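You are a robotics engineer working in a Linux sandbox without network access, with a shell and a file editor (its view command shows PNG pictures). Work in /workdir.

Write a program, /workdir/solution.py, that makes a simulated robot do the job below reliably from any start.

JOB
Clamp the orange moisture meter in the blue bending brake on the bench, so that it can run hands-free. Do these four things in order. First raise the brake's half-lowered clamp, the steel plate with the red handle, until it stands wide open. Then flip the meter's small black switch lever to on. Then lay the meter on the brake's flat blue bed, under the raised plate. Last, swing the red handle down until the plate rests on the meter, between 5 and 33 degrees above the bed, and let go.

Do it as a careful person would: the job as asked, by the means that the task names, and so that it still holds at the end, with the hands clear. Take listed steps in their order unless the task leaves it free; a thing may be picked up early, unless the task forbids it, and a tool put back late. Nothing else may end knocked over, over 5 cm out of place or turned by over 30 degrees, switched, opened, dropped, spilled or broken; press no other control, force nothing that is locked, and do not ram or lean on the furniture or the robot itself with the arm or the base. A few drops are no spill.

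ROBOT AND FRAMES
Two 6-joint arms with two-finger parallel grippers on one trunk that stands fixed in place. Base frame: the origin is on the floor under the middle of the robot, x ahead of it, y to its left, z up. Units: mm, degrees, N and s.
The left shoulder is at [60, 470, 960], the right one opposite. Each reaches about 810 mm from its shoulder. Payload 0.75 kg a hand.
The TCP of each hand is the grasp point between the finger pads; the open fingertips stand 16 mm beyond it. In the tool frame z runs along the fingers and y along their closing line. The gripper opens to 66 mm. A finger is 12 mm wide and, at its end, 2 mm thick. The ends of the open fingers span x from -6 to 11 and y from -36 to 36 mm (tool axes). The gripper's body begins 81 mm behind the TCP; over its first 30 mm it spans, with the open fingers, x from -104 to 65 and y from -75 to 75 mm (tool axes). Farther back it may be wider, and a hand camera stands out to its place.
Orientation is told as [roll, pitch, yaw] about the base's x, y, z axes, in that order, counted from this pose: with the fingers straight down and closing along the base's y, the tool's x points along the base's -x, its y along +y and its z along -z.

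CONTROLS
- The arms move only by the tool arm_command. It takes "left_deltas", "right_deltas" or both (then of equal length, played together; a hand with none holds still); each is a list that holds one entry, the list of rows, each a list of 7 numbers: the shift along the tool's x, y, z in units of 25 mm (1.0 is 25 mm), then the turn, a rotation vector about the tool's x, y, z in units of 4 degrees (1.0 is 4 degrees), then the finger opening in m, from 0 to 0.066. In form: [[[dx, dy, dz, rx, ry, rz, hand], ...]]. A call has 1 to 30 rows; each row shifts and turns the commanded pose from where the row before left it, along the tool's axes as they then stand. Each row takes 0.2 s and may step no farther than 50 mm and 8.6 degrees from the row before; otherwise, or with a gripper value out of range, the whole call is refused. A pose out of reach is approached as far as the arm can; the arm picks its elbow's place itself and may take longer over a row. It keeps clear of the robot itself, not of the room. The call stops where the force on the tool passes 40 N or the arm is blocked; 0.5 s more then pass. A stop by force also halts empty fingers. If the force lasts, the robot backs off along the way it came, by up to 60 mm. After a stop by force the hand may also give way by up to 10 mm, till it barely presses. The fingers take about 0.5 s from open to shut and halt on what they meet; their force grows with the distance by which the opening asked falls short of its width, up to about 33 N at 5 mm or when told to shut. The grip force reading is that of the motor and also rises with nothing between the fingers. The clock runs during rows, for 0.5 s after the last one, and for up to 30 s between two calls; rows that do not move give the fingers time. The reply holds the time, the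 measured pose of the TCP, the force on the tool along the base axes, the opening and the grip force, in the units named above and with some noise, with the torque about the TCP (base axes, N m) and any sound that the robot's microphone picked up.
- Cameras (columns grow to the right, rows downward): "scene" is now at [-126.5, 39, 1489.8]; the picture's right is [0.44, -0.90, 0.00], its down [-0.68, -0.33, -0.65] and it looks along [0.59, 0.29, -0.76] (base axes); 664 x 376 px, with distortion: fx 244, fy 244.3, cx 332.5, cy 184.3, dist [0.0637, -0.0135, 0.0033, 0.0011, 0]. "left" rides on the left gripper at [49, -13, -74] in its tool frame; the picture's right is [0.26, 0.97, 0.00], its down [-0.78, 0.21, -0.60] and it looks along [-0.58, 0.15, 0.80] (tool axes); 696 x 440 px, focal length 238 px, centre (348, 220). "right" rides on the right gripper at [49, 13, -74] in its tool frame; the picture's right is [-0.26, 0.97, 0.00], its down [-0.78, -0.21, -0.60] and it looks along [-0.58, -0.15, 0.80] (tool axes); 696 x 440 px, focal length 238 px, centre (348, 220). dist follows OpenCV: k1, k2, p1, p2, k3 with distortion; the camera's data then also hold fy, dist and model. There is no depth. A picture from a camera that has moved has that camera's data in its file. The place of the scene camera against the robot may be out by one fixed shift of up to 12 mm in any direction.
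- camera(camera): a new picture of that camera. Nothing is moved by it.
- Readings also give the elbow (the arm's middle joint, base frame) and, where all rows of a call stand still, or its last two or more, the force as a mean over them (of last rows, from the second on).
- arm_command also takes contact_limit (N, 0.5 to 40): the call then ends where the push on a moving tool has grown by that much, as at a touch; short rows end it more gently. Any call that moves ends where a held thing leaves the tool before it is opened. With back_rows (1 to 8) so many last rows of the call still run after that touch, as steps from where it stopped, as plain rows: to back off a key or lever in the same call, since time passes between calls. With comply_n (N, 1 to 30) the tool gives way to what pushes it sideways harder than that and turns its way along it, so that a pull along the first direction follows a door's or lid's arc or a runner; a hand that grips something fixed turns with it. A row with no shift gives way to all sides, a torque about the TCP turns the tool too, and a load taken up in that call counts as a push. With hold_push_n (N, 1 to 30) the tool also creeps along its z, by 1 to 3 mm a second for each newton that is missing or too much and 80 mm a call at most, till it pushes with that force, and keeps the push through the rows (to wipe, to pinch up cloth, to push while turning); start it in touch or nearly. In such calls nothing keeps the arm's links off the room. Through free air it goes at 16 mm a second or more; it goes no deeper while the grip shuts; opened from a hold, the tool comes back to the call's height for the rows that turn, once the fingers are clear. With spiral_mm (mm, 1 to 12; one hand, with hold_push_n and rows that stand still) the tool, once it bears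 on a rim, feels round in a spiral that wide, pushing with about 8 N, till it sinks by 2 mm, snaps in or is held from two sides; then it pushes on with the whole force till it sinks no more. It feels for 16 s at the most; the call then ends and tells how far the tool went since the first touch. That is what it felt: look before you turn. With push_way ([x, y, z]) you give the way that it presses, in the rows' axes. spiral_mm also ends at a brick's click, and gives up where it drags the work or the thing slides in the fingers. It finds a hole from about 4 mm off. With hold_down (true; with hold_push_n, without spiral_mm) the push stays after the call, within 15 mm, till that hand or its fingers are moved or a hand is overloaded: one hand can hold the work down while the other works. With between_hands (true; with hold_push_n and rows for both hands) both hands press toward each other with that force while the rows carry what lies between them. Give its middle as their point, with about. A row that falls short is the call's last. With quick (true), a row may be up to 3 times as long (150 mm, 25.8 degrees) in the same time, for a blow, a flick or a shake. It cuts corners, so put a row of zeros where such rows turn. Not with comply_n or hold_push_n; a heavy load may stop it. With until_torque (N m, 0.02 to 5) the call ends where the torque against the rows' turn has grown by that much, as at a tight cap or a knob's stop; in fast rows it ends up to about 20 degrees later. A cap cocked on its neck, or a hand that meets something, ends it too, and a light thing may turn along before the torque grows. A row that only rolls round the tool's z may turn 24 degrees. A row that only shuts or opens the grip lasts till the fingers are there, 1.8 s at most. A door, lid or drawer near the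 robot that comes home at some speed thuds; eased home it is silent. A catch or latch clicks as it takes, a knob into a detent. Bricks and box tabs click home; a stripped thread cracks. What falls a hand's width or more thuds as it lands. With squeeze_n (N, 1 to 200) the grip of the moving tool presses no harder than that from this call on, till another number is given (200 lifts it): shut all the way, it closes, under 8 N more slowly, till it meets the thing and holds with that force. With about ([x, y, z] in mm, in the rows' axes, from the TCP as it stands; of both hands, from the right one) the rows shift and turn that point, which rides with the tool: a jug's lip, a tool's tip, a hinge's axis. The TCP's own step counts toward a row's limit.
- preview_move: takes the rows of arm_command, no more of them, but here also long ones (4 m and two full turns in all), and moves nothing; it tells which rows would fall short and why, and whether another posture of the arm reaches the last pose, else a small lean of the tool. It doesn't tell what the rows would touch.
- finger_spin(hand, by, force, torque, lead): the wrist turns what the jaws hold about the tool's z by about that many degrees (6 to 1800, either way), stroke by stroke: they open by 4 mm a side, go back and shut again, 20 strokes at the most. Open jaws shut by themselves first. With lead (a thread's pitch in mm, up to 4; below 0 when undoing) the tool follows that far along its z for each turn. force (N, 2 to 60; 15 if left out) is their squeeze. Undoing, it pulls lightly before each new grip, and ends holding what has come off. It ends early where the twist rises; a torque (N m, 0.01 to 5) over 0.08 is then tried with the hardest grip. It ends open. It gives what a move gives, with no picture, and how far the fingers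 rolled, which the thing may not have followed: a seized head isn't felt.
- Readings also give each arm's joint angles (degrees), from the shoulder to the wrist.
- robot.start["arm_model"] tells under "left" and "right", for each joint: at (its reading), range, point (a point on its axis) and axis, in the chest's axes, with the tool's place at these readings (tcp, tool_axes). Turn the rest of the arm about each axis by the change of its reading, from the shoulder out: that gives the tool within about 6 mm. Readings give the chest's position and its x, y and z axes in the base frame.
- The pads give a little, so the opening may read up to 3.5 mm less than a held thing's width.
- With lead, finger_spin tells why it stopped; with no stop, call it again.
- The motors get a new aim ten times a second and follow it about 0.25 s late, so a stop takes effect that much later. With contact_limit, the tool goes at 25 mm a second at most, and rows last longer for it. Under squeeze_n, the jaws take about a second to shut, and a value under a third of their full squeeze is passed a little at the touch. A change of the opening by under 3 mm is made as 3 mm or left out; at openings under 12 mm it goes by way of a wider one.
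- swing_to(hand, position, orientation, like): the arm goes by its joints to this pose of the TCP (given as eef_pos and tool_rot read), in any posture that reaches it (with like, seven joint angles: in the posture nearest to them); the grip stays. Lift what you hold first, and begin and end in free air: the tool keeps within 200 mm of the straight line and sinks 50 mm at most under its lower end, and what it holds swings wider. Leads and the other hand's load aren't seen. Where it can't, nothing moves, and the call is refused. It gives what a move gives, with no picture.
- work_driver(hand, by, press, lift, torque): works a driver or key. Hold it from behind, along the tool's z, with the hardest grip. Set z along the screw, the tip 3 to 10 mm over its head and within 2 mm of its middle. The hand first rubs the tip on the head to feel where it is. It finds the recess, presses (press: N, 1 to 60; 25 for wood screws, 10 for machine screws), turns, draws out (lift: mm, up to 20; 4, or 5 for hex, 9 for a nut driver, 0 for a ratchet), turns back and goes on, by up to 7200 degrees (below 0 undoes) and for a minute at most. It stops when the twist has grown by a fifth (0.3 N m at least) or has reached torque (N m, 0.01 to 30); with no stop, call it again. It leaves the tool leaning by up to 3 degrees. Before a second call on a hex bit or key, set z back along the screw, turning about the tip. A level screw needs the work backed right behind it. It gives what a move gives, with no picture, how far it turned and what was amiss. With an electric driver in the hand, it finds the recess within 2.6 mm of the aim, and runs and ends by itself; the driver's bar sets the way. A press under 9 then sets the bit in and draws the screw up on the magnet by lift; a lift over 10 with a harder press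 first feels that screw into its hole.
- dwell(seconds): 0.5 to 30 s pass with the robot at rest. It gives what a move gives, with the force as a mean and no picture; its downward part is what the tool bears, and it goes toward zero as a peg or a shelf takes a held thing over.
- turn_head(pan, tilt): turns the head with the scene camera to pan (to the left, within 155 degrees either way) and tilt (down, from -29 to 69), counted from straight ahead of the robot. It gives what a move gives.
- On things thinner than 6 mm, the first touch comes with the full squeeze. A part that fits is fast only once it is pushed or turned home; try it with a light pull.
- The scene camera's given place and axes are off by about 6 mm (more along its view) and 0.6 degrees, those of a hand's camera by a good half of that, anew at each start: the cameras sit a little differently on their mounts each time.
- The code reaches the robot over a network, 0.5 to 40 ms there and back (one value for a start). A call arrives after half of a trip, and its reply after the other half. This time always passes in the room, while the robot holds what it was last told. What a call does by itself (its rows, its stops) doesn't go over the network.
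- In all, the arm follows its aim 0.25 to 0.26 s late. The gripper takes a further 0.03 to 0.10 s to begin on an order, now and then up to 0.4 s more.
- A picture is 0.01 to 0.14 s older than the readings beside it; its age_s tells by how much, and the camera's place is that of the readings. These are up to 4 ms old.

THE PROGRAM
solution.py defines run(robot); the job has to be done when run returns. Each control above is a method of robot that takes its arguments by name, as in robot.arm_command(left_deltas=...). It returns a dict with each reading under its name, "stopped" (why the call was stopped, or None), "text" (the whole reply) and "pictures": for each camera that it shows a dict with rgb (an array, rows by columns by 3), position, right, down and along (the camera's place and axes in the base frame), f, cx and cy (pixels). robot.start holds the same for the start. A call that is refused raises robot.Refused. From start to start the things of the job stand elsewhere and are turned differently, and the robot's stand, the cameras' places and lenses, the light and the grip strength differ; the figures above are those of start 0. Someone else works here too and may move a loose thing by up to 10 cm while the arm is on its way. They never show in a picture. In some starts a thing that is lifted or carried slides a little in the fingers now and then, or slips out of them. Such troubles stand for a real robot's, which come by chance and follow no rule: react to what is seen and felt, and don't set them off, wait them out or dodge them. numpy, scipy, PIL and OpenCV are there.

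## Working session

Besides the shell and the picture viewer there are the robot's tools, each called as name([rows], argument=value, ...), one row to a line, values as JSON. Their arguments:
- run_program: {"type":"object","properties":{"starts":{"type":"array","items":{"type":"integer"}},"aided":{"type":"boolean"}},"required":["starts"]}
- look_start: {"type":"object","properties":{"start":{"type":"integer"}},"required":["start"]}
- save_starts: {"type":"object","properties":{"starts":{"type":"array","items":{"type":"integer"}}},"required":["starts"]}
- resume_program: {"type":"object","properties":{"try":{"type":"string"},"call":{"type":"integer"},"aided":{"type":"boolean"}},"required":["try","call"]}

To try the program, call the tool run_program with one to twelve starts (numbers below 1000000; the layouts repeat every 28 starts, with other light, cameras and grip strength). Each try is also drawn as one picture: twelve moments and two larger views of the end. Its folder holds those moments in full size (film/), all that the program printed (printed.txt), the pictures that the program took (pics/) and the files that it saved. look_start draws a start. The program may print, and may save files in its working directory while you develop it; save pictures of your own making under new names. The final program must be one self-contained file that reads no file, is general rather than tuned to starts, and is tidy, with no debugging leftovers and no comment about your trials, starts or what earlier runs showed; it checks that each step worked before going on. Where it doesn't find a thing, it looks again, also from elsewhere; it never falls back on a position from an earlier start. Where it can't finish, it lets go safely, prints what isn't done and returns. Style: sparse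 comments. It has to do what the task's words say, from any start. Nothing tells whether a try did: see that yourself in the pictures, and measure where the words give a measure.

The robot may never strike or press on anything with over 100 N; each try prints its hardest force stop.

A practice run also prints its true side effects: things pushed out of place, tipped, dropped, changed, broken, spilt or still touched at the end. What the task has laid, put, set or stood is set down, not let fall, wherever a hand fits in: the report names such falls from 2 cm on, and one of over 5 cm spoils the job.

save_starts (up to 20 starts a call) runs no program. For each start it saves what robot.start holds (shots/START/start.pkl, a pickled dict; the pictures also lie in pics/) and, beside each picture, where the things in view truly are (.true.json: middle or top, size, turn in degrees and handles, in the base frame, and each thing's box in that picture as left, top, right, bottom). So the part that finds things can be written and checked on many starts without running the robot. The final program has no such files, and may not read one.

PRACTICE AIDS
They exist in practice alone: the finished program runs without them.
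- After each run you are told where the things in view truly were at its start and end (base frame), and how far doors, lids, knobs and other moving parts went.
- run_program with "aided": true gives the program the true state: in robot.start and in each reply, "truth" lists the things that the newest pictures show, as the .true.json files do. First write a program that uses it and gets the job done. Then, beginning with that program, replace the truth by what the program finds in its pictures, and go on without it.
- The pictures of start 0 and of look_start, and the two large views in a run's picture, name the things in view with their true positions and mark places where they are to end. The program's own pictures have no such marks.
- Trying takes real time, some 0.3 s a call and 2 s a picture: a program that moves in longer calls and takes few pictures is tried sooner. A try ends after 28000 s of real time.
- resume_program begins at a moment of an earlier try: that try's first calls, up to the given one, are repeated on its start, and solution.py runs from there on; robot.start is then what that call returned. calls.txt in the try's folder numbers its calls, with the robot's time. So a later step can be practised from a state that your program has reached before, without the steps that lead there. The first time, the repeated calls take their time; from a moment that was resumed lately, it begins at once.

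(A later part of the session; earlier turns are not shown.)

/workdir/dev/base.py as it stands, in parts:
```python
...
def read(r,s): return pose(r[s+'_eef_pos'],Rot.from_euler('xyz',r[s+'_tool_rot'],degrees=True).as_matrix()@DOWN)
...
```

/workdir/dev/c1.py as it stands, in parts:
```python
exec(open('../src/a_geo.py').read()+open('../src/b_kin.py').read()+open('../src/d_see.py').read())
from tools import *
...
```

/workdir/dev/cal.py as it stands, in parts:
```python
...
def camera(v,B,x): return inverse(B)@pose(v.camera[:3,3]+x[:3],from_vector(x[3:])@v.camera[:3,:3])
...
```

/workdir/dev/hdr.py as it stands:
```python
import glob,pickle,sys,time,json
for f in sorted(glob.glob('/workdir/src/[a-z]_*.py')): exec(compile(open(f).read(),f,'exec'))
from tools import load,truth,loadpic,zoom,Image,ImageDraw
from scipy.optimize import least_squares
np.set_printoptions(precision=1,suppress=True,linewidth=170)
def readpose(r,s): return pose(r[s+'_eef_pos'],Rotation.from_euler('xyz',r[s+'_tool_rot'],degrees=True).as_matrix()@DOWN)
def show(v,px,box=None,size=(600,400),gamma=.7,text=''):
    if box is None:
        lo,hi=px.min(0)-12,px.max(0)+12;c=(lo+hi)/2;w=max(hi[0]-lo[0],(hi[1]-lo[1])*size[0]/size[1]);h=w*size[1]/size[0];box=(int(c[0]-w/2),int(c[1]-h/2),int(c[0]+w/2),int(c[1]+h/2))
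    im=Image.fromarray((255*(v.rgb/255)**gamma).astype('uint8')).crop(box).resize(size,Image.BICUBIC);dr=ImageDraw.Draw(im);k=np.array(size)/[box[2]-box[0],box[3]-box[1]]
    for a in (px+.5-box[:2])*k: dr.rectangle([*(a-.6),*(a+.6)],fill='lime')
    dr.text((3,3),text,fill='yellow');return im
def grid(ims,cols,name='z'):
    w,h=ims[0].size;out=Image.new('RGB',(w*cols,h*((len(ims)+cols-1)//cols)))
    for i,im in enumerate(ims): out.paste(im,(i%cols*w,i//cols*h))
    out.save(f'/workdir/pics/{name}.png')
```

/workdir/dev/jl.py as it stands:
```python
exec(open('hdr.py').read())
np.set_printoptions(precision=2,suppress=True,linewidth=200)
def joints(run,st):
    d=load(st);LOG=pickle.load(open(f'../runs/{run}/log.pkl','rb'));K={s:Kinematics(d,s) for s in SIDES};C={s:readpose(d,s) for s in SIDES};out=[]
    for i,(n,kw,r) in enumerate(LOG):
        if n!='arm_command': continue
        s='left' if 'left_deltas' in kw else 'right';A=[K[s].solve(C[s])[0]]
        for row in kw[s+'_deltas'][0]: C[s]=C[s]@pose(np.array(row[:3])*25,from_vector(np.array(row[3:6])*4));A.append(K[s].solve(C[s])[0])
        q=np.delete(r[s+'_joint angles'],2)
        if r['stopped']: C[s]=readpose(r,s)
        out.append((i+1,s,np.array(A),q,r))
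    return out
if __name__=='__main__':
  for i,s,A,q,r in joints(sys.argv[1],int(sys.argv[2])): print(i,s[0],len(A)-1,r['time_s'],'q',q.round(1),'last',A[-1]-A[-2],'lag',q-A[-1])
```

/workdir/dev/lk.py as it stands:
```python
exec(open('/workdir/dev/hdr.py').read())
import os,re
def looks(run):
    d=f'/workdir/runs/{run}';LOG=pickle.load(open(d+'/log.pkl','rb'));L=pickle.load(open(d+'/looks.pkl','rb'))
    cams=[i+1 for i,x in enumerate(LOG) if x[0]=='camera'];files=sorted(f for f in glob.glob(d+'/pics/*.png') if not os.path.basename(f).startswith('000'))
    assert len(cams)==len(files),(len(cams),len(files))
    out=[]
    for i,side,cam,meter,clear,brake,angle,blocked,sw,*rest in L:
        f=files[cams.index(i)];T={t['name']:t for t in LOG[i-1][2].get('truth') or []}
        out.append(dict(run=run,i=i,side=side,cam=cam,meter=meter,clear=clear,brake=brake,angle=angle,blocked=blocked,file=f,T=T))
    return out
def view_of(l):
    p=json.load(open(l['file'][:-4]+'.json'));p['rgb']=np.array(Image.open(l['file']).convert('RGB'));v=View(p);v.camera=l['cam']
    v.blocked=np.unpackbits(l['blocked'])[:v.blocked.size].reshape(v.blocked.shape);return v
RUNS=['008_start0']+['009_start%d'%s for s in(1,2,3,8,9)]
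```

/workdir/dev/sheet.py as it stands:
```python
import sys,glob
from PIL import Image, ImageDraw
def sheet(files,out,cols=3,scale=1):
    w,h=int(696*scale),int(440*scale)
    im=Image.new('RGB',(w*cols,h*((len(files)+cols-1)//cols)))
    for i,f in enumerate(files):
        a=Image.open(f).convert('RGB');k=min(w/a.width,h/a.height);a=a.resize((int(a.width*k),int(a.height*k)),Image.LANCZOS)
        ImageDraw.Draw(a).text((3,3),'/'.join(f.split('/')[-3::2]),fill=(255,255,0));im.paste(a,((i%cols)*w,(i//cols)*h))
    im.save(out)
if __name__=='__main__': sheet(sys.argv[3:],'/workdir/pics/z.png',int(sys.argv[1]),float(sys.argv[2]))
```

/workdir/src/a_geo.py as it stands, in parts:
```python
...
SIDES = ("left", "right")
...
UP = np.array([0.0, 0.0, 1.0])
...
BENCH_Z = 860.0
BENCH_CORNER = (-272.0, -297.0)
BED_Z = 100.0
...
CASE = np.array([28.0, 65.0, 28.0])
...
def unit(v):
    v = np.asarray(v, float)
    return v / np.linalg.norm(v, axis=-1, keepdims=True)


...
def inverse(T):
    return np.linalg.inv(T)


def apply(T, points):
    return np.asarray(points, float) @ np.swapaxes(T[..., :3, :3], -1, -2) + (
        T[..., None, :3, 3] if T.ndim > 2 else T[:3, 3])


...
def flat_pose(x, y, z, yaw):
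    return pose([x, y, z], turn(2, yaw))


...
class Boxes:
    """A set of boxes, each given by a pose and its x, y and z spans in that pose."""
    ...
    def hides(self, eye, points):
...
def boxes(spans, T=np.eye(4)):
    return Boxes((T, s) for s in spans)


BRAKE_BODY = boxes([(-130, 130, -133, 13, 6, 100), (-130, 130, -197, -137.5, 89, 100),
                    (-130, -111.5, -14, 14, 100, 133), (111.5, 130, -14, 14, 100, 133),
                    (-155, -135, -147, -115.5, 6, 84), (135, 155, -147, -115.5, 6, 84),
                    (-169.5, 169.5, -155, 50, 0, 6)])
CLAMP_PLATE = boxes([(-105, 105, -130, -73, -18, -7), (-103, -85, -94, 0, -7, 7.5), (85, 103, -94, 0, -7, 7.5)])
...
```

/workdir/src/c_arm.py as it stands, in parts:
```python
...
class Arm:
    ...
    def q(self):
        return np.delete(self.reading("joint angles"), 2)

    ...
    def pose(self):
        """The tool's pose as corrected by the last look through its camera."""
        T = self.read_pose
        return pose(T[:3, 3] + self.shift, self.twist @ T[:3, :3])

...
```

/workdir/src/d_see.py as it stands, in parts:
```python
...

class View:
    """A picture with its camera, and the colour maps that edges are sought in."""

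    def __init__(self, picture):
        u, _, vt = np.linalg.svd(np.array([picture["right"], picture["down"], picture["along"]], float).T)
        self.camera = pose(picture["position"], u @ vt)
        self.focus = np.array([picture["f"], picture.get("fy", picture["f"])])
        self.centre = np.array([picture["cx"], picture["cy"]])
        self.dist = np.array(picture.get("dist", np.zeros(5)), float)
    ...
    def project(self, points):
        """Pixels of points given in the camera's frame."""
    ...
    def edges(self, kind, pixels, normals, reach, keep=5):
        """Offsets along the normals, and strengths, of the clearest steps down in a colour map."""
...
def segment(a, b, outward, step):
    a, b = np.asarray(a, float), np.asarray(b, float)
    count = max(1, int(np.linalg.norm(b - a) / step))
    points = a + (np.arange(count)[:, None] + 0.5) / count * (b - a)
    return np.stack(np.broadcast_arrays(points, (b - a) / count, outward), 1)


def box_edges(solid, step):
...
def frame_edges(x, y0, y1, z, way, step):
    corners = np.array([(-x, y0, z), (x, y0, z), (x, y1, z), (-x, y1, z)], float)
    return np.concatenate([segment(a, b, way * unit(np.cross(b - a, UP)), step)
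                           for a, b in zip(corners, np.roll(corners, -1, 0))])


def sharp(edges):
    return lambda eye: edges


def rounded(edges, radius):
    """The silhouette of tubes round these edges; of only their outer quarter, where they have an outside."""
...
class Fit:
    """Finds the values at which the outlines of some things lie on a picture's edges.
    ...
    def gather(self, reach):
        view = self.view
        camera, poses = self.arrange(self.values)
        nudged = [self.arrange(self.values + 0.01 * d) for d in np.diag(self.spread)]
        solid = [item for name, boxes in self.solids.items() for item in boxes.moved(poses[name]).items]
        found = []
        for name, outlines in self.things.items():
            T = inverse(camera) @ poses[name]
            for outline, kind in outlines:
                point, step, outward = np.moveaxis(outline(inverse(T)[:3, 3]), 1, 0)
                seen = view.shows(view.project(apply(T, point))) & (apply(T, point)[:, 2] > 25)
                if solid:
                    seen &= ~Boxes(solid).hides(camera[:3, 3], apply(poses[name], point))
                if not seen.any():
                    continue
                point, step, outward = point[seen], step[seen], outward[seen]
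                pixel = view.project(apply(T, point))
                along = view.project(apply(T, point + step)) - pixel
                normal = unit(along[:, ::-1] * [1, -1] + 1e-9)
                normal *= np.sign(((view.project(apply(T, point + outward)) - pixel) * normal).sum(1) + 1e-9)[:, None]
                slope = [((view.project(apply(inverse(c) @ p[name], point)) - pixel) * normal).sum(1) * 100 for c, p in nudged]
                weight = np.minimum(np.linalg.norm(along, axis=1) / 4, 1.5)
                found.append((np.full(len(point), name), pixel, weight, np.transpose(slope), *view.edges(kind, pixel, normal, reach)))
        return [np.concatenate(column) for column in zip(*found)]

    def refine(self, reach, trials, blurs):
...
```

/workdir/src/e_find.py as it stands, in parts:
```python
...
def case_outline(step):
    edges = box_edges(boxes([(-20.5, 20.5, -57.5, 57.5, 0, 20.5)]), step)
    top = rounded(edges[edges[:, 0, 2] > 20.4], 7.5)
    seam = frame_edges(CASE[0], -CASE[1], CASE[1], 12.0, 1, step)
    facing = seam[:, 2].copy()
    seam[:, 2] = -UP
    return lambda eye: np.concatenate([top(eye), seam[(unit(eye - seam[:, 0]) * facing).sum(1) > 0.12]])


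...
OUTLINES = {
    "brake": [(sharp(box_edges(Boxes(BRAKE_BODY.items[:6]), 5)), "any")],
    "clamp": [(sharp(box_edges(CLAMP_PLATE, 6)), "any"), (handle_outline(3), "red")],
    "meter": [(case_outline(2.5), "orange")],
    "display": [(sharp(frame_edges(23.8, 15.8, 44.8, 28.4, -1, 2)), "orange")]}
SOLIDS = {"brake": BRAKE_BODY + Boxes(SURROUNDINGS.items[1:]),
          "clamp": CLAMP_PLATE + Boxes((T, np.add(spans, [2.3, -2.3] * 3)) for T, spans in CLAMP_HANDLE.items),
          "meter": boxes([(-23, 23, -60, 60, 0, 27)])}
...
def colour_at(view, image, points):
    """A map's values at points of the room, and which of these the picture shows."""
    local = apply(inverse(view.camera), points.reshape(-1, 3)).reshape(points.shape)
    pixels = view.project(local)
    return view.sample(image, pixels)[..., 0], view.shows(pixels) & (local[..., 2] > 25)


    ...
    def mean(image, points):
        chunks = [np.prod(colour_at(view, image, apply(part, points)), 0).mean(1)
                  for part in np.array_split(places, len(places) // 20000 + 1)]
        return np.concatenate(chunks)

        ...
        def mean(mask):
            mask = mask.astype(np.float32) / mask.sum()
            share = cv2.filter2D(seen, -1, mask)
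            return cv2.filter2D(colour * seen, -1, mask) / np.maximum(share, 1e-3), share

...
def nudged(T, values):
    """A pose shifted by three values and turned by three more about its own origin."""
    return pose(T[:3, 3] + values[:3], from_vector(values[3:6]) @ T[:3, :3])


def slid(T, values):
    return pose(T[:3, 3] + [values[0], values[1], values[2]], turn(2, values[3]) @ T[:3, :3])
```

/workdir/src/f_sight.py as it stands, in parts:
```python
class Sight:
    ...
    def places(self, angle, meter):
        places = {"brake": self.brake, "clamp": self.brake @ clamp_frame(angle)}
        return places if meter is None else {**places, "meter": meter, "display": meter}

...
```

View /workdir/pics/z.png

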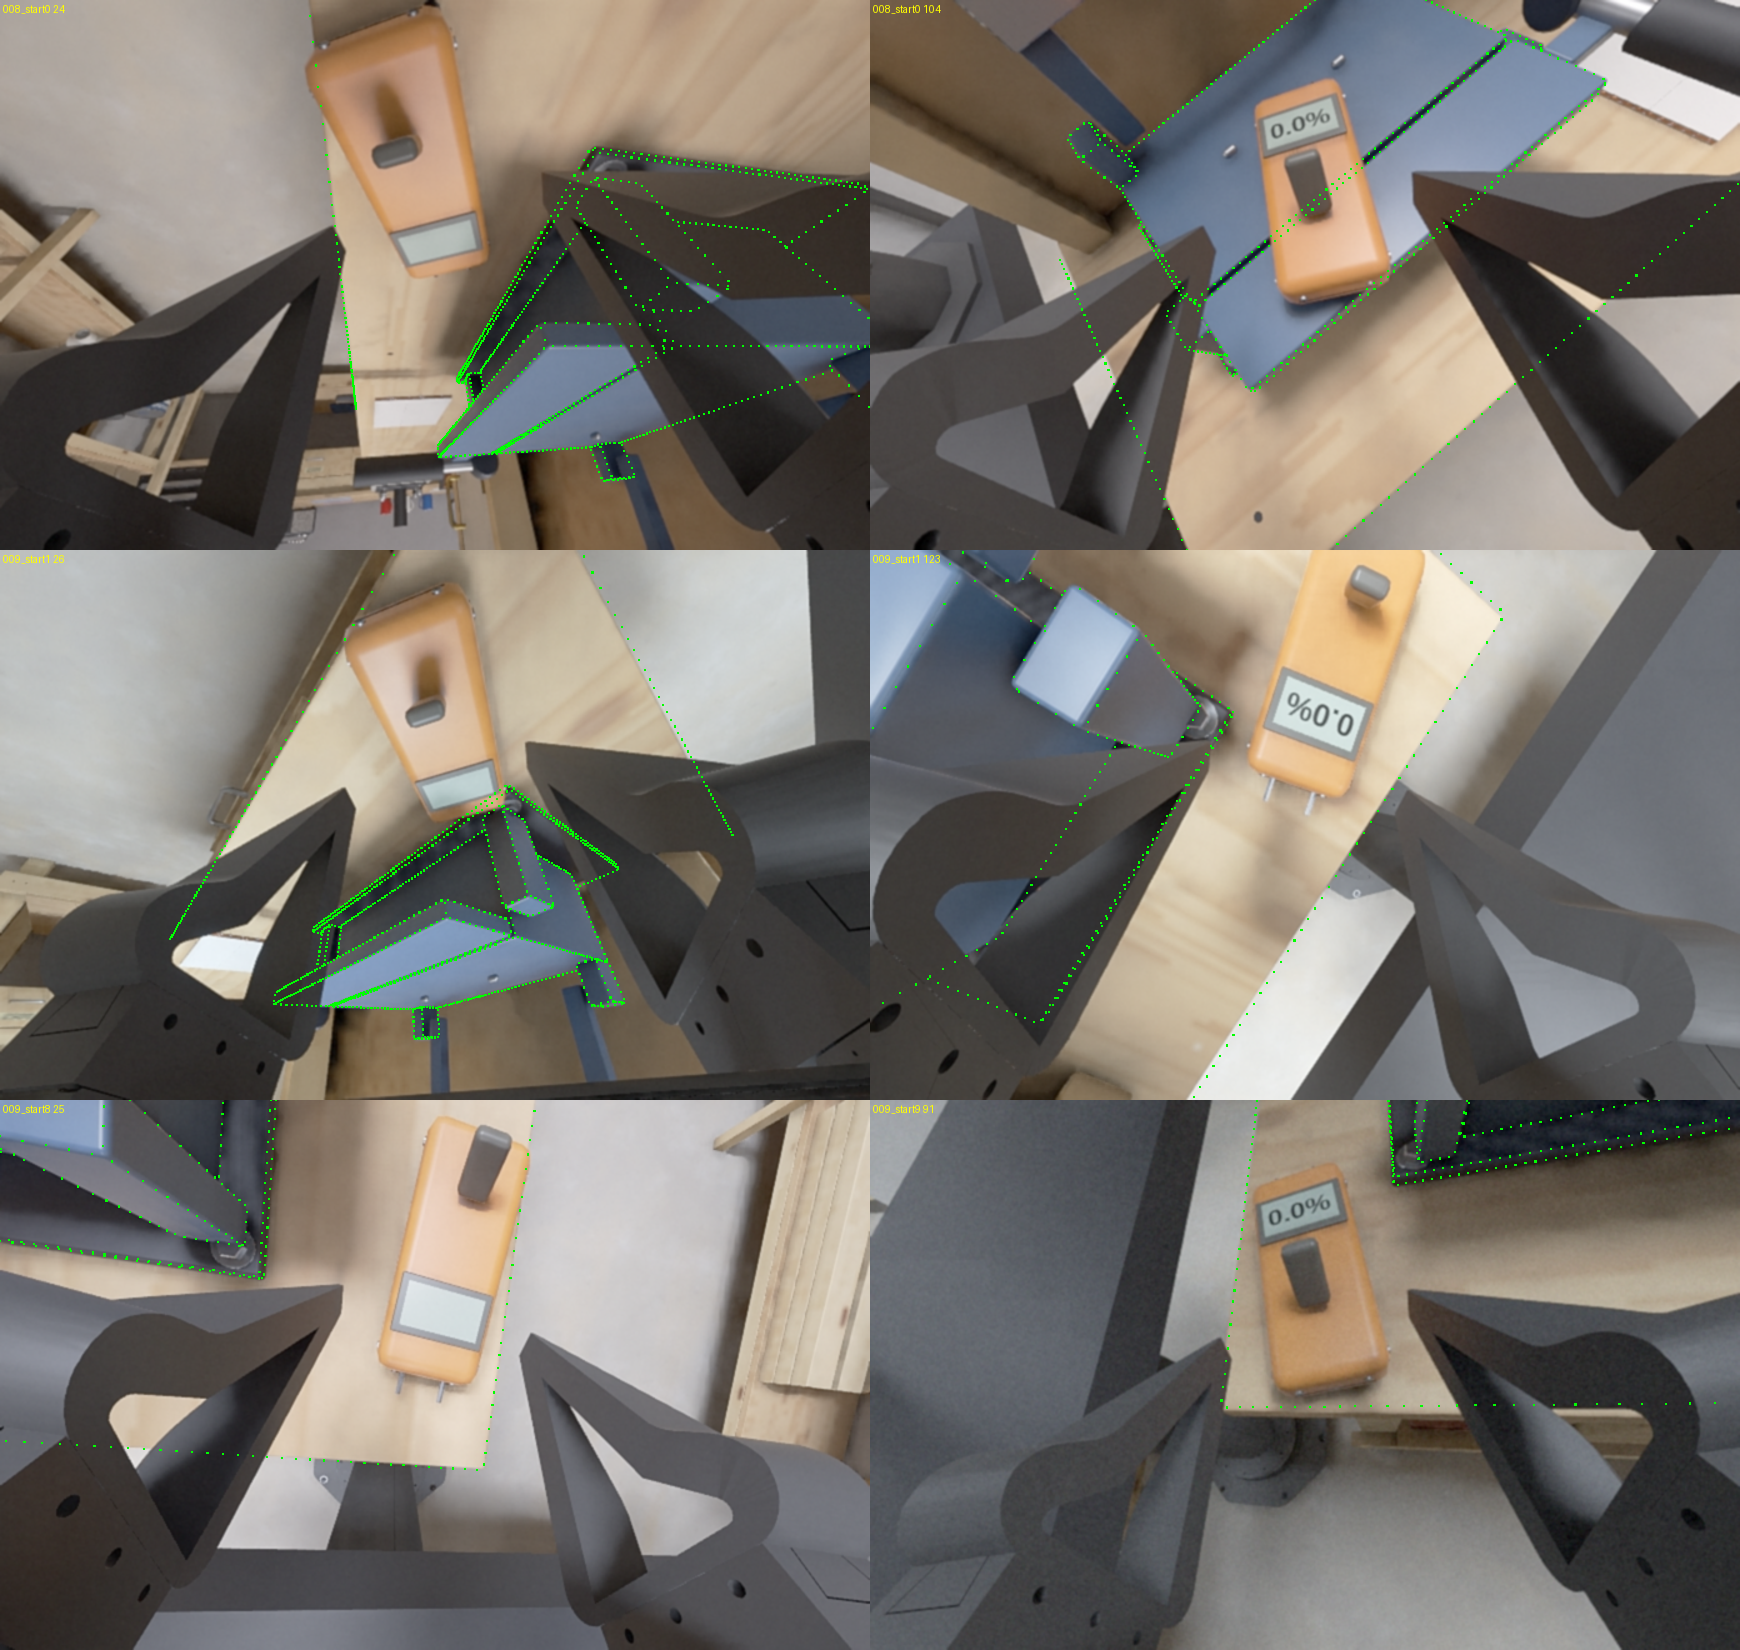

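```bash
cd /workdir && python3 - <<'E'
p='src/d_see.py';s=open(p).read()
s=s.replace('''                found.append((np.full(len(point), name), pixel, weight, np.transpose(slope), *view.edges(kind, pixel, normal, reach)))
''','''                slack = np.hypot(1, SHAPE_SLACK * view.focus[0] / apply(T, point)[:, 2:])
                offsets, strengths = view.edges(kind, pixel, normal, reach)
                found.append((np.full(len(point), name), pixel, weight, np.transpose(slope) / slack, offsets / slack, strengths))
''').replace('''class View:''','''SHAPE_SLACK = 0.3


class View:''')
open(p,'w').write(s)
E
cd dev; cat > cal2.py <<'E'
exec(open('lk.py').read())
from multiprocessing import Pool
A=[l for r in RUNS for l in looks(r) if not (r=='009_start9' and l['i']>100)]
piv={}
for l in A:
    if 'flashing brake clamp' in l['T']: piv[l['run']]=np.array(l['T']['flashing brake clamp']['pivot'])-[0,0,121]
B=[]
for l in A:
    m=l['T'].get('moisture meter')
    if not m or m['tilt']>0 or l['meter'] is None: continue
    M=flat_pose(*m['centre'][:2],m['foot_top_z'][0],m['yaw'])@pose([0,-6.5,0])
    if np.linalg.norm(l['cam'][:3,3]-l['meter'][:3,3])>210: continue
    l['M']=M;l['B']=pose(piv[l['run']]);l['cam0']=M@inverse(l['meter'])@l['cam'];B.append(l)
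B=B[::2];print(len(B))
V=[view_of(l) for l in B]
def things(P):
    e=box_edges(boxes([(P['r']-P['hx'],P['hx']-P['r'],P['r']-P['hy'],P['hy']-P['r'],0,P['h']-P['r'])]),2.5)
    top=rounded(e[e[:,0,2]>P['h']-P['r']-.1],P['r']);seam=frame_edges(P['hx'],-P['hy'],P['hy'],P['seam'],1,2.5);facing=seam[:,2].copy();seam[:,2]=-UP
    case=lambda eye: np.concatenate([top(eye),seam[(unit(eye-seam[:,0])*facing).sum(1)>.12]])
    x0,y0=P['bx'],P['by']
    bench=np.concatenate([segment((x0,y0,0),(150,y0,0),[0,-1,0],5),segment((x0,y0,0),(x0,60,0),[-1,0,0],5)])
    foot=boxes([(-P['fx'],P['fx'],P['fy'],50,0,P['fz'])])
    return {'brake':[(sharp(box_edges(Boxes(BRAKE_BODY.items[:6]),5)),'any')],'foot':[(sharp(box_edges(foot,5)),'any')],'bench':[(sharp(bench),'any')],
      'meter':[(case,'orange')],'display':[(sharp(frame_edges(P['dx'],P['d0'],P['d1'],P['dz'],-1,2)),'orange')]}
def one(k,P,first=False):
    l,v=B[k],V[k];piv=l['M'][:3,3]
    def arr(x):
        M=slid(l['M'],[x[6],x[7],0,x[8]]);return nudged(pose(piv),x)@pose(-piv)@l['cam0'],{'brake':l['B'],'foot':l['B'],'bench':l['B'],'meter':M,'display':M}
    th=things(P);so={n:SOLIDS[n] for n in('brake','meter')};sp=[4]*3+[2]*3+[.5,.5,.4]
    if first: f=Fit(v,th,so,arr,np.zeros(9),sp,20,100)
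    else:
        f=Fit.__new__(Fit);f.view,f.things,f.solids,f.arrange,f.start,f.spread,f.values=v,th,so,arr,np.zeros(9),np.array(sp),l['x'].copy();f.refine(4,np.zeros((1,9)),(1.5,1.2,1.,1.))
    return f.values,{n:(f.matched[n],f.seen[n]) for n in th}
def total(P):
    R=[one(k,P)[1] for k in range(len(B))];return {n:np.sum([r[n] for r in R],0) for n in R[0]}
P=dict(hx=28,hy=65,h=28,r=7.5,seam=12,dx=23.8,d0=15.8,d1=44.8,dz=28.4,bx=-272,by=-297,fx=169.5,fy=-155,fz=6)
step=dict(hx=.3,hy=.5,h=.5,r=1,seam=1,dx=.3,d0=.4,d1=.4,dz=.5,bx=1,by=1,fx=.7,fy=.7,fz=1)
if __name__=='__main__':
  for k in range(len(B)): B[k]['x']=one(k,P,True)[0]
  T0=total(P);print({n:(int(t[1]),round(t[0]/t[1],3)) for n,t in T0.items()},flush=True)
  W={n:t[1] for n,t in T0.items()};val=lambda T:sum(W[n]*T[n][0]/T[n][1] for n in T)
  for it in range(3):
    for n in P:
        with Pool(2) as pool: a,c=map(val,pool.map(total,[{**P,n:P[n]+d*step[n]} for d in(-1,1)]))
        b=val(T0);cur=2*b-a-c;d=np.clip((c-a)/(2*cur),-1.5,1.5) if cur>0 else np.sign(c-a)*1.2
        P[n]=round(float(P[n]+d*step[n]),2);T0=total(P)
    for k in range(len(B)): B[k]['x']=one(k,P)[0]
    print(P,{n:round(t[0]/t[1],3) for n,t in T0.items()},flush=True)
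E
time OMP_NUM_THREADS=1 timeout 570 python3 cal2.py
```

```text
67
{'brake': (4979, np.float64(0.667)), 'foot': (3966, np.float64(0.65)), 'bench': (4858, np.float64(0.74)), 'meter': (8035, np.float64(0.687)), 'display': (4979, np.float64(0.695))}
{'hx': 27.75, 'hy': 65.0, 'h': 27.78, 'r': 7.43, 'seam': 13.2, 'dx': 24.02, 'd0': 15.2, 'd1': 45.34, 'dz': 28.75, 'bx': -270.5, 'by': -296.24, 'fx': 169.77, 'fy': -154.85, 'fz': 4.5} {'brake': np.float64(0.666), 'foot': np.float64(0.685), 'bench': np.float64(0.768), 'meter': np.float64(0.713), 'display': np.float64(0.833)}
{'hx': 27.85, 'hy': 65.24, 'h': 27.63, 'r': 7.41, 'seam': 12.0, 'dx': 23.99, 'd0': 15.6, 'd1': 45.35, 'dz': 28.78, 'bx': -270.7, 'by': -296.13, 'fx': 169.53, 'fy': -154.01, 'fz': 3.71} {'brake': np.float64(0.671), 'foot': np.float64(0.753), 'bench': np.float64(0.783), 'meter': np.float64(0.727), 'display': np.float64(0.868)}
{'hx': 27.85, 'hy': 65.28, 'h': 27.62, 'r': 7.42, 'seam': 10.5, 'dx': 23.96, 'd0': 15.6, 'd1': 45.34, 'dz': 28.81, 'bx': -270.72, 'by': -295.94, 'fx': 169.23, 'fy': -153.69, 'fz': 3.52} {'brake': np.float64(0.667), 'foot': np.float64(0.739), 'bench': np.float64(0.784), 'meter': np.float64(0.729), 'display': np.float64(0.868)}
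real	1m53.042s
user	2m29.280s
sys	0m3.416s
```

```bash
cd /workdir && python3 - <<'E'
p='src/a_geo.py';s=open(p).read()
s=s.replace('BENCH_CORNER = (-272.0, -297.0)','BENCH_CORNER = (-270.7, -296.0)').replace('(-169.5, 169.5, -155, 50, 0, 6)','(-169.3, 169.3, -154, 50, 0, 4)')
s=s.replace('(-130, 130, -133, 13, 6, 100)','(-130, 130, -133, 13, 4, 100)').replace('-115.5, 6, 84)','-115.5, 4, 84)')
open(p,'w').write(s)
p='src/e_find.py';s=open(p).read()
s=s.replace('''    edges = box_edges(boxes([(-20.5, 20.5, -57.5, 57.5, 0, 20.5)]), step)
    top = rounded(edges[edges[:, 0, 2] > 20.4], 7.5)
    seam = frame_edges(CASE[0], -CASE[1], CASE[1], 12.0, 1, step)
''','''    edges = box_edges(boxes([(-20.4, 20.4, -57.8, 57.8, 0, 20.2)]), step)
    top = rounded(edges[edges[:, 0, 2] > 20.1], 7.45)
    seam = frame_edges(27.9, -65.2, 65.2, 11.5, 1, step)
''').replace('frame_edges(23.8, 15.8, 44.8, 28.4, -1, 2)','frame_edges(24.0, 15.6, 45.3, 28.8, -1, 2)')
s=s.replace('''    "brake": [(sharp(box_edges(Boxes(BRAKE_BODY.items[:6]), 5)), "any")],
''','''    "bench": [(sharp(segment((*BENCH_CORNER, 0), (150, BENCH_CORNER[1], 0), [0, -1, 0], 5)), "any"),
              (sharp(segment((*BENCH_CORNER, 0), (BENCH_CORNER[0], 60, 0), [-1, 0, 0], 5)), "any")],
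    "brake": [(sharp(box_edges(BRAKE_BODY, 5)), "any")],
''')
open(p,'w').write(s)
p='src/f_sight.py';s=open(p).read()
s=s.replace('places = {"brake": self.brake, "clamp"','places = {"bench": self.brake, "brake": self.brake, "clamp"')
open(p,'w').write(s)
E
cd dev; cat > t.py <<'E'
exec(open('lk.py').read())
A=[l for r in RUNS for l in looks(r) if l['clear'] and not (r=='009_start9' and l['i']>104)]
def ink(view,camera,meter):
    y,x=np.mgrid[22:39.5:1.0,-18:18.5:1.0]
    points=apply(meter,np.dstack([x,y,np.full(x.shape,28.8)]))
    view.camera=camera
    grey,seen=colour_at(view,view.maps['light']*.25,points)
    seen&=~boxes([(-11,11,-46,-9,28,61)],meter).hides(camera[:3,3],points.reshape(-1,3)).reshape(x.shape)
    dark=cv2.morphologyEx(grey,cv2.MORPH_BLACKHAT,np.ones((7,7)))
    c=apply(inverse(camera),points[[0,-1],18]);px=view.project(c)
    return seen.mean(),np.percentile(dark[seen],85) if seen.any() else 0,np.linalg.norm(px[0]-px[1]),grey
R=[]
for l in A:
    sw=l['T'].get('moisture meter power switch')
    if sw is None: continue
    s,d,n,g=ink(view_of(l),l['cam'],l['meter']);R.append((sw['now'],s,d,n,l['run'],l['i'],g))
for on in(0,1):
    X=sorted([r for r in R if (r[0]>25)==on],key=lambda r:r[2]*(1 if on else -1));print(on,len(X))
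    for r in X[:12]: print('  %.0f seen %.2f ink %.3f px %.0f'%r[:4],*r[4:6])
E
python3 t.py; sed -n 1,60p p1.py
```

```text
0 83
  -0 seen 0.22 ink 0.051 px 19 008_start0 36
  -0 seen 0.66 ink 0.051 px 21 008_start0 62
  -0 seen 0.22 ink 0.044 px 19 008_start0 34
  -0 seen 0.27 ink 0.044 px 17 009_start1 35
  -0 seen 0.26 ink 0.043 px 18 009_start1 37
  -0 seen 0.28 ink 0.041 px 17 009_start1 33
  -0 seen 0.57 ink 0.040 px 16 008_start0 60
  -0 seen 0.22 ink 0.038 px 18 008_start0 32
  -0 seen 0.84 ink 0.038 px 14 009_start9 54
  -0 seen 0.22 ink 0.037 px 19 008_start0 38
  -0 seen 0.83 ink 0.036 px 20 009_start9 56
  -0 seen 0.22 ink 0.036 px 19 008_start0 42
1 105
  50 seen 1.00 ink 0.137 px 12 009_start8 215
  50 seen 0.05 ink 0.212 px 24 009_start9 104
  50 seen 1.00 ink 0.283 px 22 009_start8 187
  50 seen 0.49 ink 0.352 px 18 009_start9 63
  50 seen 1.00 ink 0.374 px 32 009_start8 136
  50 seen 1.00 ink 0.402 px 21 009_start2 115
  50 seen 0.94 ink 0.430 px 20 009_start8 131
  50 seen 1.00 ink 0.435 px 22 009_start3 145
  50 seen 1.00 ink 0.444 px 21 009_start2 95
  50 seen 1.00 ink 0.449 px 21 009_start3 120
  50 seen 0.98 ink 0.460 px 24 009_start3 89
  50 seen 0.92 ink 0.466 px 18 008_start0 104
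exec(open('hdr.py').read())
def tmeter(T):
    m=T['moisture meter'];M=flat_pose(*m['centre'][:2],m['foot_top_z'][0],m['yaw']);return M@pose([0,-6.5,0])
ims=[]
for s in range(28):
    d=load(s);T=truth(s);v=View(d['pictures']['scene']);t0=time.time()
    B,a,sc=search_brake(v);t1=time.time()
    f=Fit(v,{k:OUTLINES[k] for k in('brake','clamp')},{k:SOLIDS[k] for k in('brake','clamp')},lambda x:(v.camera,{'brake':slid(B,x),'clamp':slid(B,x)@clamp_frame(x[4])}),[0,0,0,0,a],[10,10,5,4,5],12,150);t2=time.time()
    B2=slid(B,f.values);c=search_meter(v,B2);t3=time.time();M=tmeter(T)
    piv=np.array(T['flashing brake clamp']['pivot'])-[0,0,121]
    fs=[Fit(v,{'meter':OUTLINES['meter']},{'brake':SOLIDS['brake'],'meter':SOLIDS['meter']},lambda x:(v.camera,{'brake':B2,'meter':slid(m,x)}),np.zeros(4),[5,5,.5,6],6,40) for _,m in c]
    print(s,'%.2f'%sc,B[:3,3]-piv,round(yaw_of(B)),a,'->',B2[:3,3]-piv,f.values[4:],'%.1f %.2f %.2f'%(yaw_of(B2),f.share('brake'),f.share('clamp')),'|',*[('%.2f'%q,(slid(m,g.values)[:3,3]-M[:3,3]).round().tolist(),round(wrap(yaw_of(slid(m,g.values))-yaw_of(M))),'%.2f/%d'%(g.share('meter'),g.seen['meter'])) for (q,m),g in list(zip(c,fs))[:2]])
    ims.append(show(v,np.r_[f.pixels,fs[0].pixels],size=(270,300),text=str(s)))
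print(t1-t0,t2-t1,t3-t2);grid(ims,7)
```

```bash
cd /workdir/dev && cat > t.py <<'E'
exec(open('jl.py').read().split("if __name__")[0])
for run in ['008_start0']+['009_start%d'%s for s in(1,2,3,8,9)]:
    J=joints(run,int(run.split('start')[1]))
    for side in SIDES:
        X=np.array([(q[2],np.linalg.norm(r[s+'_force'])) for i,s,A,q,r in J if s==side and len(A)>3 and r[s+'_opening']>50 and not r['stopped']])
        o=''
        for a,b in((15,28),(28,33),(33,38),(38,45),(45,55),(55,70)):
            x=X[(X[:,0]>=a)&(X[:,0]<b),1];o+=' %d-%d:%s'%(a,b,'%.0f'%x.max() if len(x) else '-')
        # lag by direction
        lg=[]
        for j in range(3):
            for sg in(-1,1):
                v=[(q-A[-1])[j] for i,s,A,q,r in J if s==side and len(A)>4 and r[s+'_opening']>60 and not r['stopped'] and sg*(A[-1]-A[-5])[j]>1 and sg*(A[-2]-A[-3])[j]>0.1]
                lg.append('%.1f±%.1f'%(np.mean(v),np.std(v)) if v else '-')
        print(run,side[0],o,'|',*lg)
    print('   stops',[(i,s[0],round(q[2])) for i,s,A,q,r in J if r['stopped']])
E
python3 t.py 2>&1 | tail -30
```

```text
008_start0 l  15-28:- 28-33:- 33-38:- 38-45:- 45-55:- 55-70:- | -0.4±1.1 0.1±0.1 -0.8±0.7 -0.7±0.5 0.5±0.4 0.0±0.3
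008_start0 r  15-28:- 28-33:36 33-38:37 38-45:- 45-55:- 55-70:28 | -1.2±1.1 -0.3±0.2 0.3±1.4 -0.1±0.6 0.7±0.2 0.2±0.3
   stops [(14, 'l', 106), (70, 'r', 90), (100, 'r', 34)]
009_start1 l  15-28:- 28-33:- 33-38:- 38-45:- 45-55:- 55-70:- | -0.9±1.6 -0.1±0.5 -0.3±0.8 -0.9±0.8 -0.0±0.6 -0.9±0.6
009_start1 r  15-28:6 28-33:38 33-38:- 38-45:37 45-55:- 55-70:- | -0.0±1.0 0.1±0.3 0.3±1.1 -0.4±0.5 0.5±0.4 -0.1±0.4
   stops [(83, 'r', 98), (116, 'r', 95), (150, 'r', 28), (153, 'r', 30)]
009_start2 l  15-28:- 28-33:- 33-38:35 38-45:35 45-55:11 55-70:30 | 0.9±1.0 0.6±0.6 0.6±0.7 -0.4±0.3 0.6±0.4 -0.5±0.3
009_start2 r  15-28:- 28-33:- 33-38:- 38-45:- 45-55:- 55-70:- | 0.6±0.6 0.0±0.2 1.2±1.1 0.0±0.2 1.2±0.3 0.0±0.2
   stops [(15, 'l', 105)]
009_start3 l  15-28:- 28-33:- 33-38:32 38-45:32 45-55:- 55-70:26 | 0.9±0.6 0.8±0.8 0.8±1.0 -0.2±0.2 1.0±0.3 0.2±0.3
009_start3 r  15-28:- 28-33:- 33-38:31 38-45:26 45-55:28 55-70:- | 0.7±0.5 -0.1±0.1 0.3±0.1 0.2±0.4 0.5±0.6 -0.6±0.3
   stops []
009_start8 l  15-28:- 28-33:- 33-38:38 38-45:34 45-55:19 55-70:29 | 0.1±0.6 0.0±0.3 0.5±1.2 -0.3±0.3 0.5±0.5 -0.2±0.3
009_start8 r  15-28:28 28-33:30 33-38:30 38-45:34 45-55:- 55-70:- | - -0.2±0.2 0.6±0.2 0.1±0.5 1.0±1.0 -0.3±0.4
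   stops [(14, 'l', 105)]
009_start9 l  15-28:- 28-33:- 33-38:- 38-45:- 45-55:- 55-70:- | 0.6±1.1 0.1±0.3 0.1±1.1 -0.1±0.3 0.6±0.4 -0.1±0.7
009_start9 r  15-28:8 28-33:39 33-38:27 38-45:22 45-55:- 55-70:35 | -1.0±2.0 -0.1±0.2 0.6±1.2 -0.5±0.8 0.5±0.3 -0.0±0.4
   stops [(85, 'r', 91), (101, 'r', 84), (103, 'r', 84), (155, 'l', 93), (175, 'l', 94)]
```

```bash
cd /workdir/dev && cat > t.py <<'E'
exec(open('jl.py').read().split("if __name__")[0])
np.set_printoptions(precision=1,suppress=True,linewidth=200,sign=' ')
J=joints(sys.argv[1],int(sys.argv[1].split('start')[1]))
prev={}
for i,s,A,q,r in J:
    if s==sys.argv[2] and int(sys.argv[3])<=i<=int(sys.argv[4]) and np.abs(A[-1]-A[0]).max()>0:
        mv=q-prev.get(s,q);k=max(0,len(A)-5)
        print(i,len(A)-1,'q',q.round().astype(int),'lastaim',(A[-1]-A[k])[:3],'moved',mv[:3],'lag',q-A[-1],'S' if r['stopped'] else '')
    prev[s]=q
E
python3 t.py 009_start9 right 0 116
```

```text
2 12 q [ 26 -46 110   0 100   1] lastaim [ 7.  -7.   5.3] moved [ 0.  0.  0.] lag [ 0.3  0.5 -0.4 -0.4  0.3  0.5] 
24 29 q [  52   35   59    4   77  151] lastaim [ 2.9  8.8 -5.6] moved [ 26.4  81.2 -51.4] lag [-0.1  0.   0.7 -0.7  0.  -0.2] 
26 8 q [  56   37   66    1   64  160] lastaim [ 1.7  1.1  2.7] moved [ 3.8  1.8  6.7] lag [-0.2  0.1 -0.3 -0.4  0.5 -0.4] 
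27 2 q [  56   37   66    2   64  160] lastaim [ 0.1 -0.3  0.3] moved [ 0.  0.  0.] lag [-0.2  0.4 -0.6 -0.4  0.5 -0.1] 
29 5 q [  56   40   66    2   62  159] lastaim [-0.1  2.3 -0. ] moved [ 0.1  2.9  0.2] lag [-0.1  0.2 -0.4 -0.8  0.5  0.3] 
32 3 q [  55   40   65    3   63  156] lastaim [-1.3 -1.2 -1.2] moved [-1.1 -0.1 -0.6] lag [ 0.1  1.4  0.2 -0.6  0.1  0.1] 
34 8 q [  58   39   67    6   64  132] lastaim [ 1.5 -0.3  0.5] moved [ 3.4 -0.9  2.2] lag [-0.3  2.4 -0.4 -0.6 -0.1  0.2] 
36 2 q [  59   38   67    6   64  132] lastaim [ 0.1 -1.  -0.8] moved [ 0.3 -0.9  0. ] lag [-0.   2.4  0.4 -0.7  0.1  0.1] 
38 2 q [  59   38   67    6   64  132] lastaim [-0.4  2.6  0. ] moved [-0.1  0.1  0. ] lag [ 0.3 -0.   0.4 -0.7  0.7  0.2] 
41 8 q [  58   33   62    6   74  132] lastaim [-0.4 -2.  -2.6] moved [-0.7 -5.1 -5.3] lag [ 0.3  2.7 -0.  -0.4  0.3 -0.2] 
43 28 q [ 27 -48 110   0  99   2] lastaim [-3.5 -8.7  5.4] moved [-30.9 -80.8  48.4] lag [ 1.8  0.1 -0.4 -0.7 -0.2  1.6] 
53 21 q [  31   16  104   61   59   72] lastaim [ 0.6  9.6 -1.2] moved [ 3.9 63.6 -6.8] lag [-0.  -0.3  0.8 -0.6 -0.  -0.1] 
55 7 q [  36   22  100   59   54   78] lastaim [ 2.5  2.9 -1.6] moved [ 5.2  5.9 -3.3] lag [-0.1 -0.1  0.4 -0.4  0.4  0. ] 
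58 5 q [  38   24  100   61   51   78] lastaim [ 1.9  2.  -0.7] moved [ 2.3  2.5 -0.6] lag [-0.2 -0.3  0.7 -0.6 -0.1 -0.1] 
59 2 q [ 39  24  99  61  51  78] lastaim [ 0.2  0.2 -0.3] moved [ 0.2  0.2 -0.2] lag [-0.2 -0.3  0.7 -0.5 -0.5 -0. ] 
60 13 q [ 42  27  95  59  50  82] lastaim [ 1.3  0.9 -1.5] moved [ 3.2  2.7 -4.8] lag [-1.4 -0.3  0.7 -1.2  0.7 -0.2] 
61 13 q [  32   21  101   57   57   79] lastaim [-2.2 -2.4  0.6] moved [-10.2  -6.5   6.3] lag [ 0.1  1.9 -0.4 -0.7 -0.1  0. ] 
64 23 q [ 25 -47 110   1 100  -2] lastaim [-0.7 -9.4  1.3] moved [ -6.4 -67.4   9. ] lag [-0.2  0.1 -0.4  0.2  0.1 -0.4] 
70 24 q [ 36  27  97  66  55  73] lastaim [ 1.4  9.7 -1.8] moved [ 11.1  74.1 -13.7] lag [-0.  -0.3  0.4 -1.1  0.1  0.3] 
72 6 q [ 42  30  95  70  48  76] lastaim [ 3.5  1.9 -1.3] moved [ 5.9  3.1 -1.3] lag [-0.1 -0.2  0.9 -0.6 -0.2  0. ] 
73 2 q [ 42  30  95  69  48  76] lastaim [ 0.1 -0.  -0.4] moved [ 0.1  0.  -0.7] lag [-0.1 -0.2  0.6 -0.5 -0.6  0.3] 
75 3 q [ 42  30  96  71  49  74] lastaim [-0.8 -0.7  2.3] moved [-0.6  0.   1.2] lag [ 0.1  0.5 -0.5 -1.1 -0.1  0.7] 
76 2 q [ 42  30  96  71  49  73] lastaim [ 0.3 -0.5  0.5] moved [ 0.   0.   0.5] lag [-0.2  1.1 -0.5 -1.1  0.3  0.5] 
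77 2 q [ 42  30  96  72  49  73] lastaim [ 0.1 -0.5 -0. ] moved [ 0.   0.   0.2] lag [-0.2  1.6 -0.2 -0.9  0.3  0.4] 
78 2 q [ 42  30  96  71  49  73] lastaim [ 0.1 -0.5 -1.1] moved [ 0.1 -0.2 -0.4] lag [-0.2  2.   0.4 -0.8  0.2  0.5] 
80 8 q [ 44  34  94  74  46  71] lastaim [ 1.3  2.1 -1. ] moved [ 2.4  4.3 -2.1] lag [-0.4 -0.1  0.2 -1.4  0.4  0.6] 
83 4 q [ 45  34  92  71  47  75] lastaim [ 0.2 -2.8 -1.9] moved [ 0.3 -0.4 -1.4] lag [-0.1  2.4  0.7 -0.7 -0.7  0.1] 
85 11 q [ 44  29  91  67  46  84] lastaim [ 1.  -2.3 -0.5] moved [-0.2 -5.1 -1.3] lag [ -1.7   6.1   0.8   3.3   5.3 -10.1] S
87 9 q [ 39  20  96  66  52  84] lastaim [-2.2 -2.7  1.6] moved [-5.4 -8.6  5.3] lag [ 0.   1.3 -0.   0.8 -0.3 -0.6] 
88 23 q [ 23 -47 110   1 100  -2] lastaim [-1.6 -8.9  1.8] moved [-16.4 -67.1  13.7] lag [-3.  -0.5  0.3  1.7 -0.6 -2.3] 
90 24 q [  38   24  100   69   50   76] lastaim [ 2.   9.4 -1.4] moved [ 15.1  71.1 -10.1] lag [-0.2 -0.8  0.9  0.6  0.3 -1. ] 
92 7 q [ 43  30  96  71  46  76] lastaim [ 2.4  2.6 -2.1] moved [ 4.9  5.2 -4.2] lag [-0.2 -0.7  0.5  0.1  0.7 -0.6] 
94 8 q [ 45  34  95  77  42  71] lastaim [ 1.   2.1 -0.4] moved [ 2.2  4.1 -0.9] lag [-0.1 -0.8  0.3 -0.3  0.3  0.2] 
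97 3 q [ 45  34  93  73  43  75] lastaim [ 0.4 -1.6 -1.8] moved [ 0.2 -0.1 -1.4] lag [-0.3  0.9  0.5  0.7  0.2 -0.9] 
99 12 q [ 47  26  92  63  36  97] lastaim [ 1.  -1.9 -0.7] moved [ 1.9 -8.  -1.5] lag [-0.4  1.6  0.8  0.6  0.6 -0.8] 
101 15 q [  48   26   84   52   30  116] lastaim [-0.4  0.8 -2.7] moved [ 1.6 -0.2 -7.4] lag [ 2.8 -0.8  1.7  1.2  2.4 -3.1] S
103 22 q [  49   25   84   52   29  119] lastaim [ 0.2  1.6 -2.8] moved [ 0.3 -0.4 -0.9] lag [  1.6  -8.3  13.6  29.3   6.8 -37.1] S
105 30 q [  54   38   55   14   29  173] lastaim [ 0.2  2.3 -4.2] moved [  5.4  12.3 -28.3] lag [ 6.6 -3.   0.1  3.7 -0.4  2.9] 
106 29 q [  47   56   26   13   43  169] lastaim [ 0.   1.8 -3.4] moved [ -6.9  18.7 -29.6] lag [-0.4 -0.9  1.5 -0.1 -0.7  0.1] 
108 5 q [  47   54   30   14   40  166] lastaim [ 0.2 -1.5  2.4] moved [ 0.1 -1.8  4.1] lag [-0.5  1.5  1.5  0.1 -0.7 -0. ] 
110 20 q [  48   52   37   18   33  162] lastaim [ 0.  -0.2  1.7] moved [ 0.2 -2.5  6.9] lag [-0.4  0.4 -0.2  0.2 -0.1  0.4] 
113 25 q [  46   33   63   27   26  152] lastaim [-0.3 -2.3  3.3] moved [ -1.6 -18.6  24.9] lag [-0.1  1.6  0.2  0.9 -0.1 -0.4] 
115 29 q [ 22 -48 111   0 100  -2] lastaim [-2.2 -8.4  5. ] moved [-23.7 -81.   47.8] lag [-2.8 -1.2  1.   1.9 -0.6 -1.7] 
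```

```bash
cd /workdir && r=runs/008_start0; python3 dev/sheet.py 2 1.0 $r/fit_108_left.jpg $r/fit_125_left.jpg runs/009_start2/fit_143_left.jpg $(ls runs/009_start2/fit_15*_left.jpg | tail -1); ls runs/009_start2/fit_1[45]*
```

```text
runs/009_start2/fit_141_left.jpg
runs/009_start2/fit_143_left.jpg
runs/009_start2/fit_146_left.jpg
runs/009_start2/fit_158_left.jpg
```

View /workdir/pics/z.png

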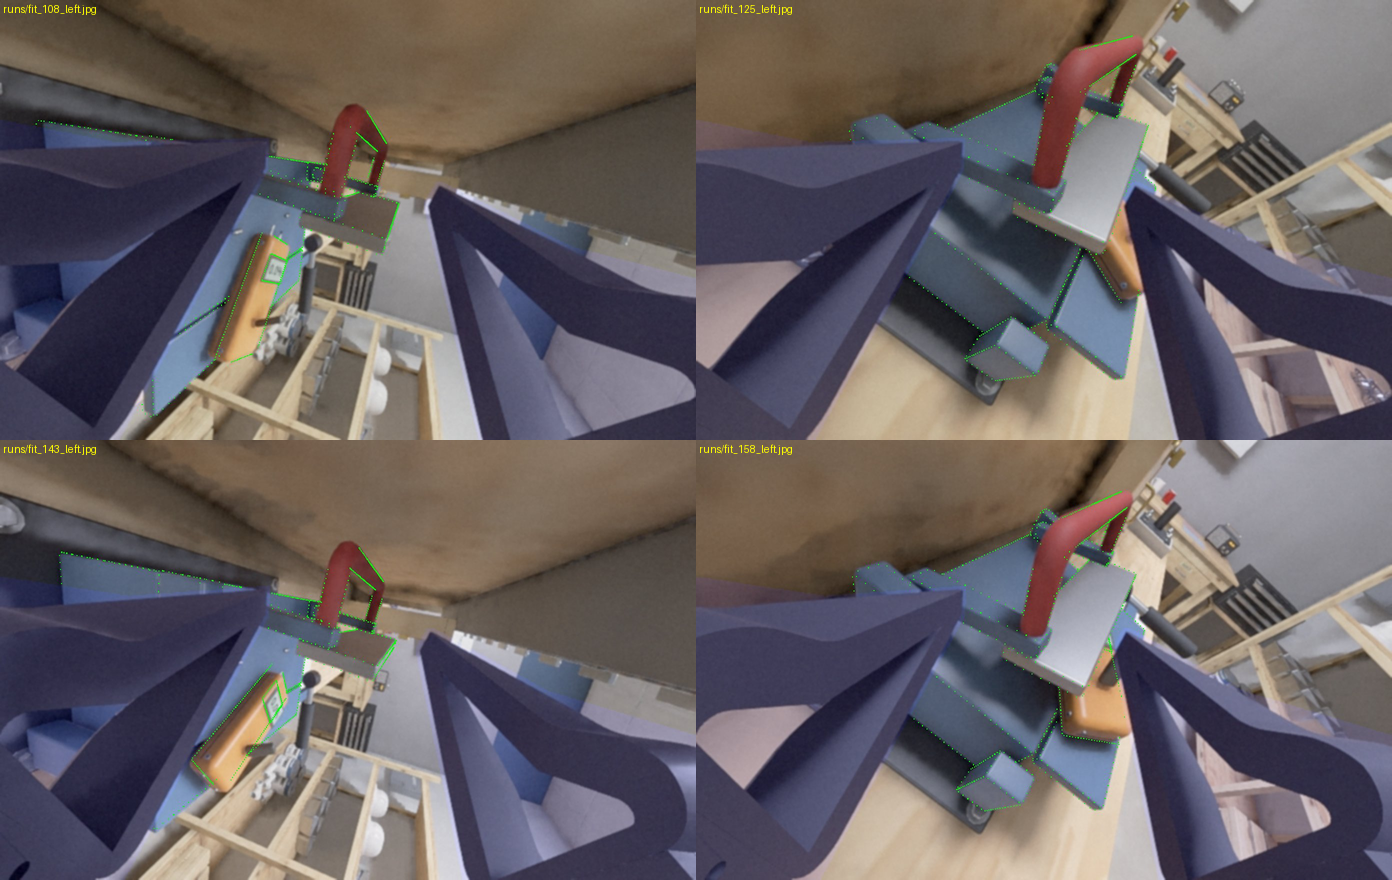

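```bash
cd /workdir/dev && cat > t.py <<'E'
src=open('cal2.py').read().split("def things")[0].replace("if np.linalg.norm(l['cam'][:3,3]-l['meter'][:3,3])>210: continue","").replace("B=B[::2];","")
exec(src)
e=box_edges(boxes([(-20.4,20.4,-57.8,57.8,7.45,20.2)]),2.5)
top=rounded(e[e[:,0,2]>20.1],7.45);low=rounded(e[e[:,0,2]<7.5],7.45);vert=rounded(e[(e[:,0,2]>7.5)&(e[:,0,2]<20.1)],7.45)
def mk(z):
    seam=frame_edges(27.9,-65.2,65.2,z,1,2.5);facing=seam[:,2].copy();seam[:,2]=-UP
    return lambda eye: seam[(unit(eye-seam[:,0])*facing).sum(1)>.12]
cands={'top':top,'low':low,'vert':vert,'s12':mk(12),'s9':mk(9),'s6':mk(6),'s3':mk(3)}
R={}
for l,v in zip(B,V):
    piv=l['M'][:3,3]
    def arr(x):
        M=slid(l['M'],[x[6],x[7],0,x[8]]);return nudged(pose(piv),x)@pose(-piv)@l['cam0'],{'brake':l['B'],'bench':l['B'],'meter':M,'display':M}
    so={n:SOLIDS[n] for n in('brake','meter')}
    f=Fit(v,{'brake':OUTLINES['brake'],'bench':OUTLINES['bench'],'display':OUTLINES['display'],'meter':[(top,'orange')]},so,arr,np.zeros(9),[4]*3+[2]*3+[.5,.5,.4],20,60)
    for n,o in cands.items():
        g=Fit.__new__(Fit);g.view,g.things,g.solids,g.arrange,g.start,g.spread,g.values=v,{'meter':[(o,'orange')]},so,arr,f.values.copy(),np.full(9,1e-3),f.values.copy();g.refine(4,np.zeros((1,9)),(1.,))
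        R.setdefault((l['M'][2,3]>900,n),[]).append((g.matched['meter'],g.seen['meter']))
for k in sorted(R): a=np.sum(R[k],0);print(k,len(R[k]),int(a[1]),'%.2f'%(a[0]/a[1]))
E
OMP_NUM_THREADS=1 python3 t.py
```

```text
187
(np.False_, 'low') 161 1142 0.43
(np.False_, 's12') 161 1136 0.25
(np.False_, 's3') 161 1090 0.22
(np.False_, 's6') 161 1109 0.34
(np.False_, 's9') 161 1123 0.31
(np.False_, 'top') 161 15282 0.73
(np.False_, 'vert') 161 192 0.56
(np.True_, 'low') 26 584 0.34
(np.True_, 's12') 26 687 0.11
(np.True_, 's3') 26 644 0.30
(np.True_, 's6') 26 659 0.27
(np.True_, 's9') 26 677 0.26
(np.True_, 'top') 26 1822 0.74
(np.True_, 'vert') 26 96 0.37
```

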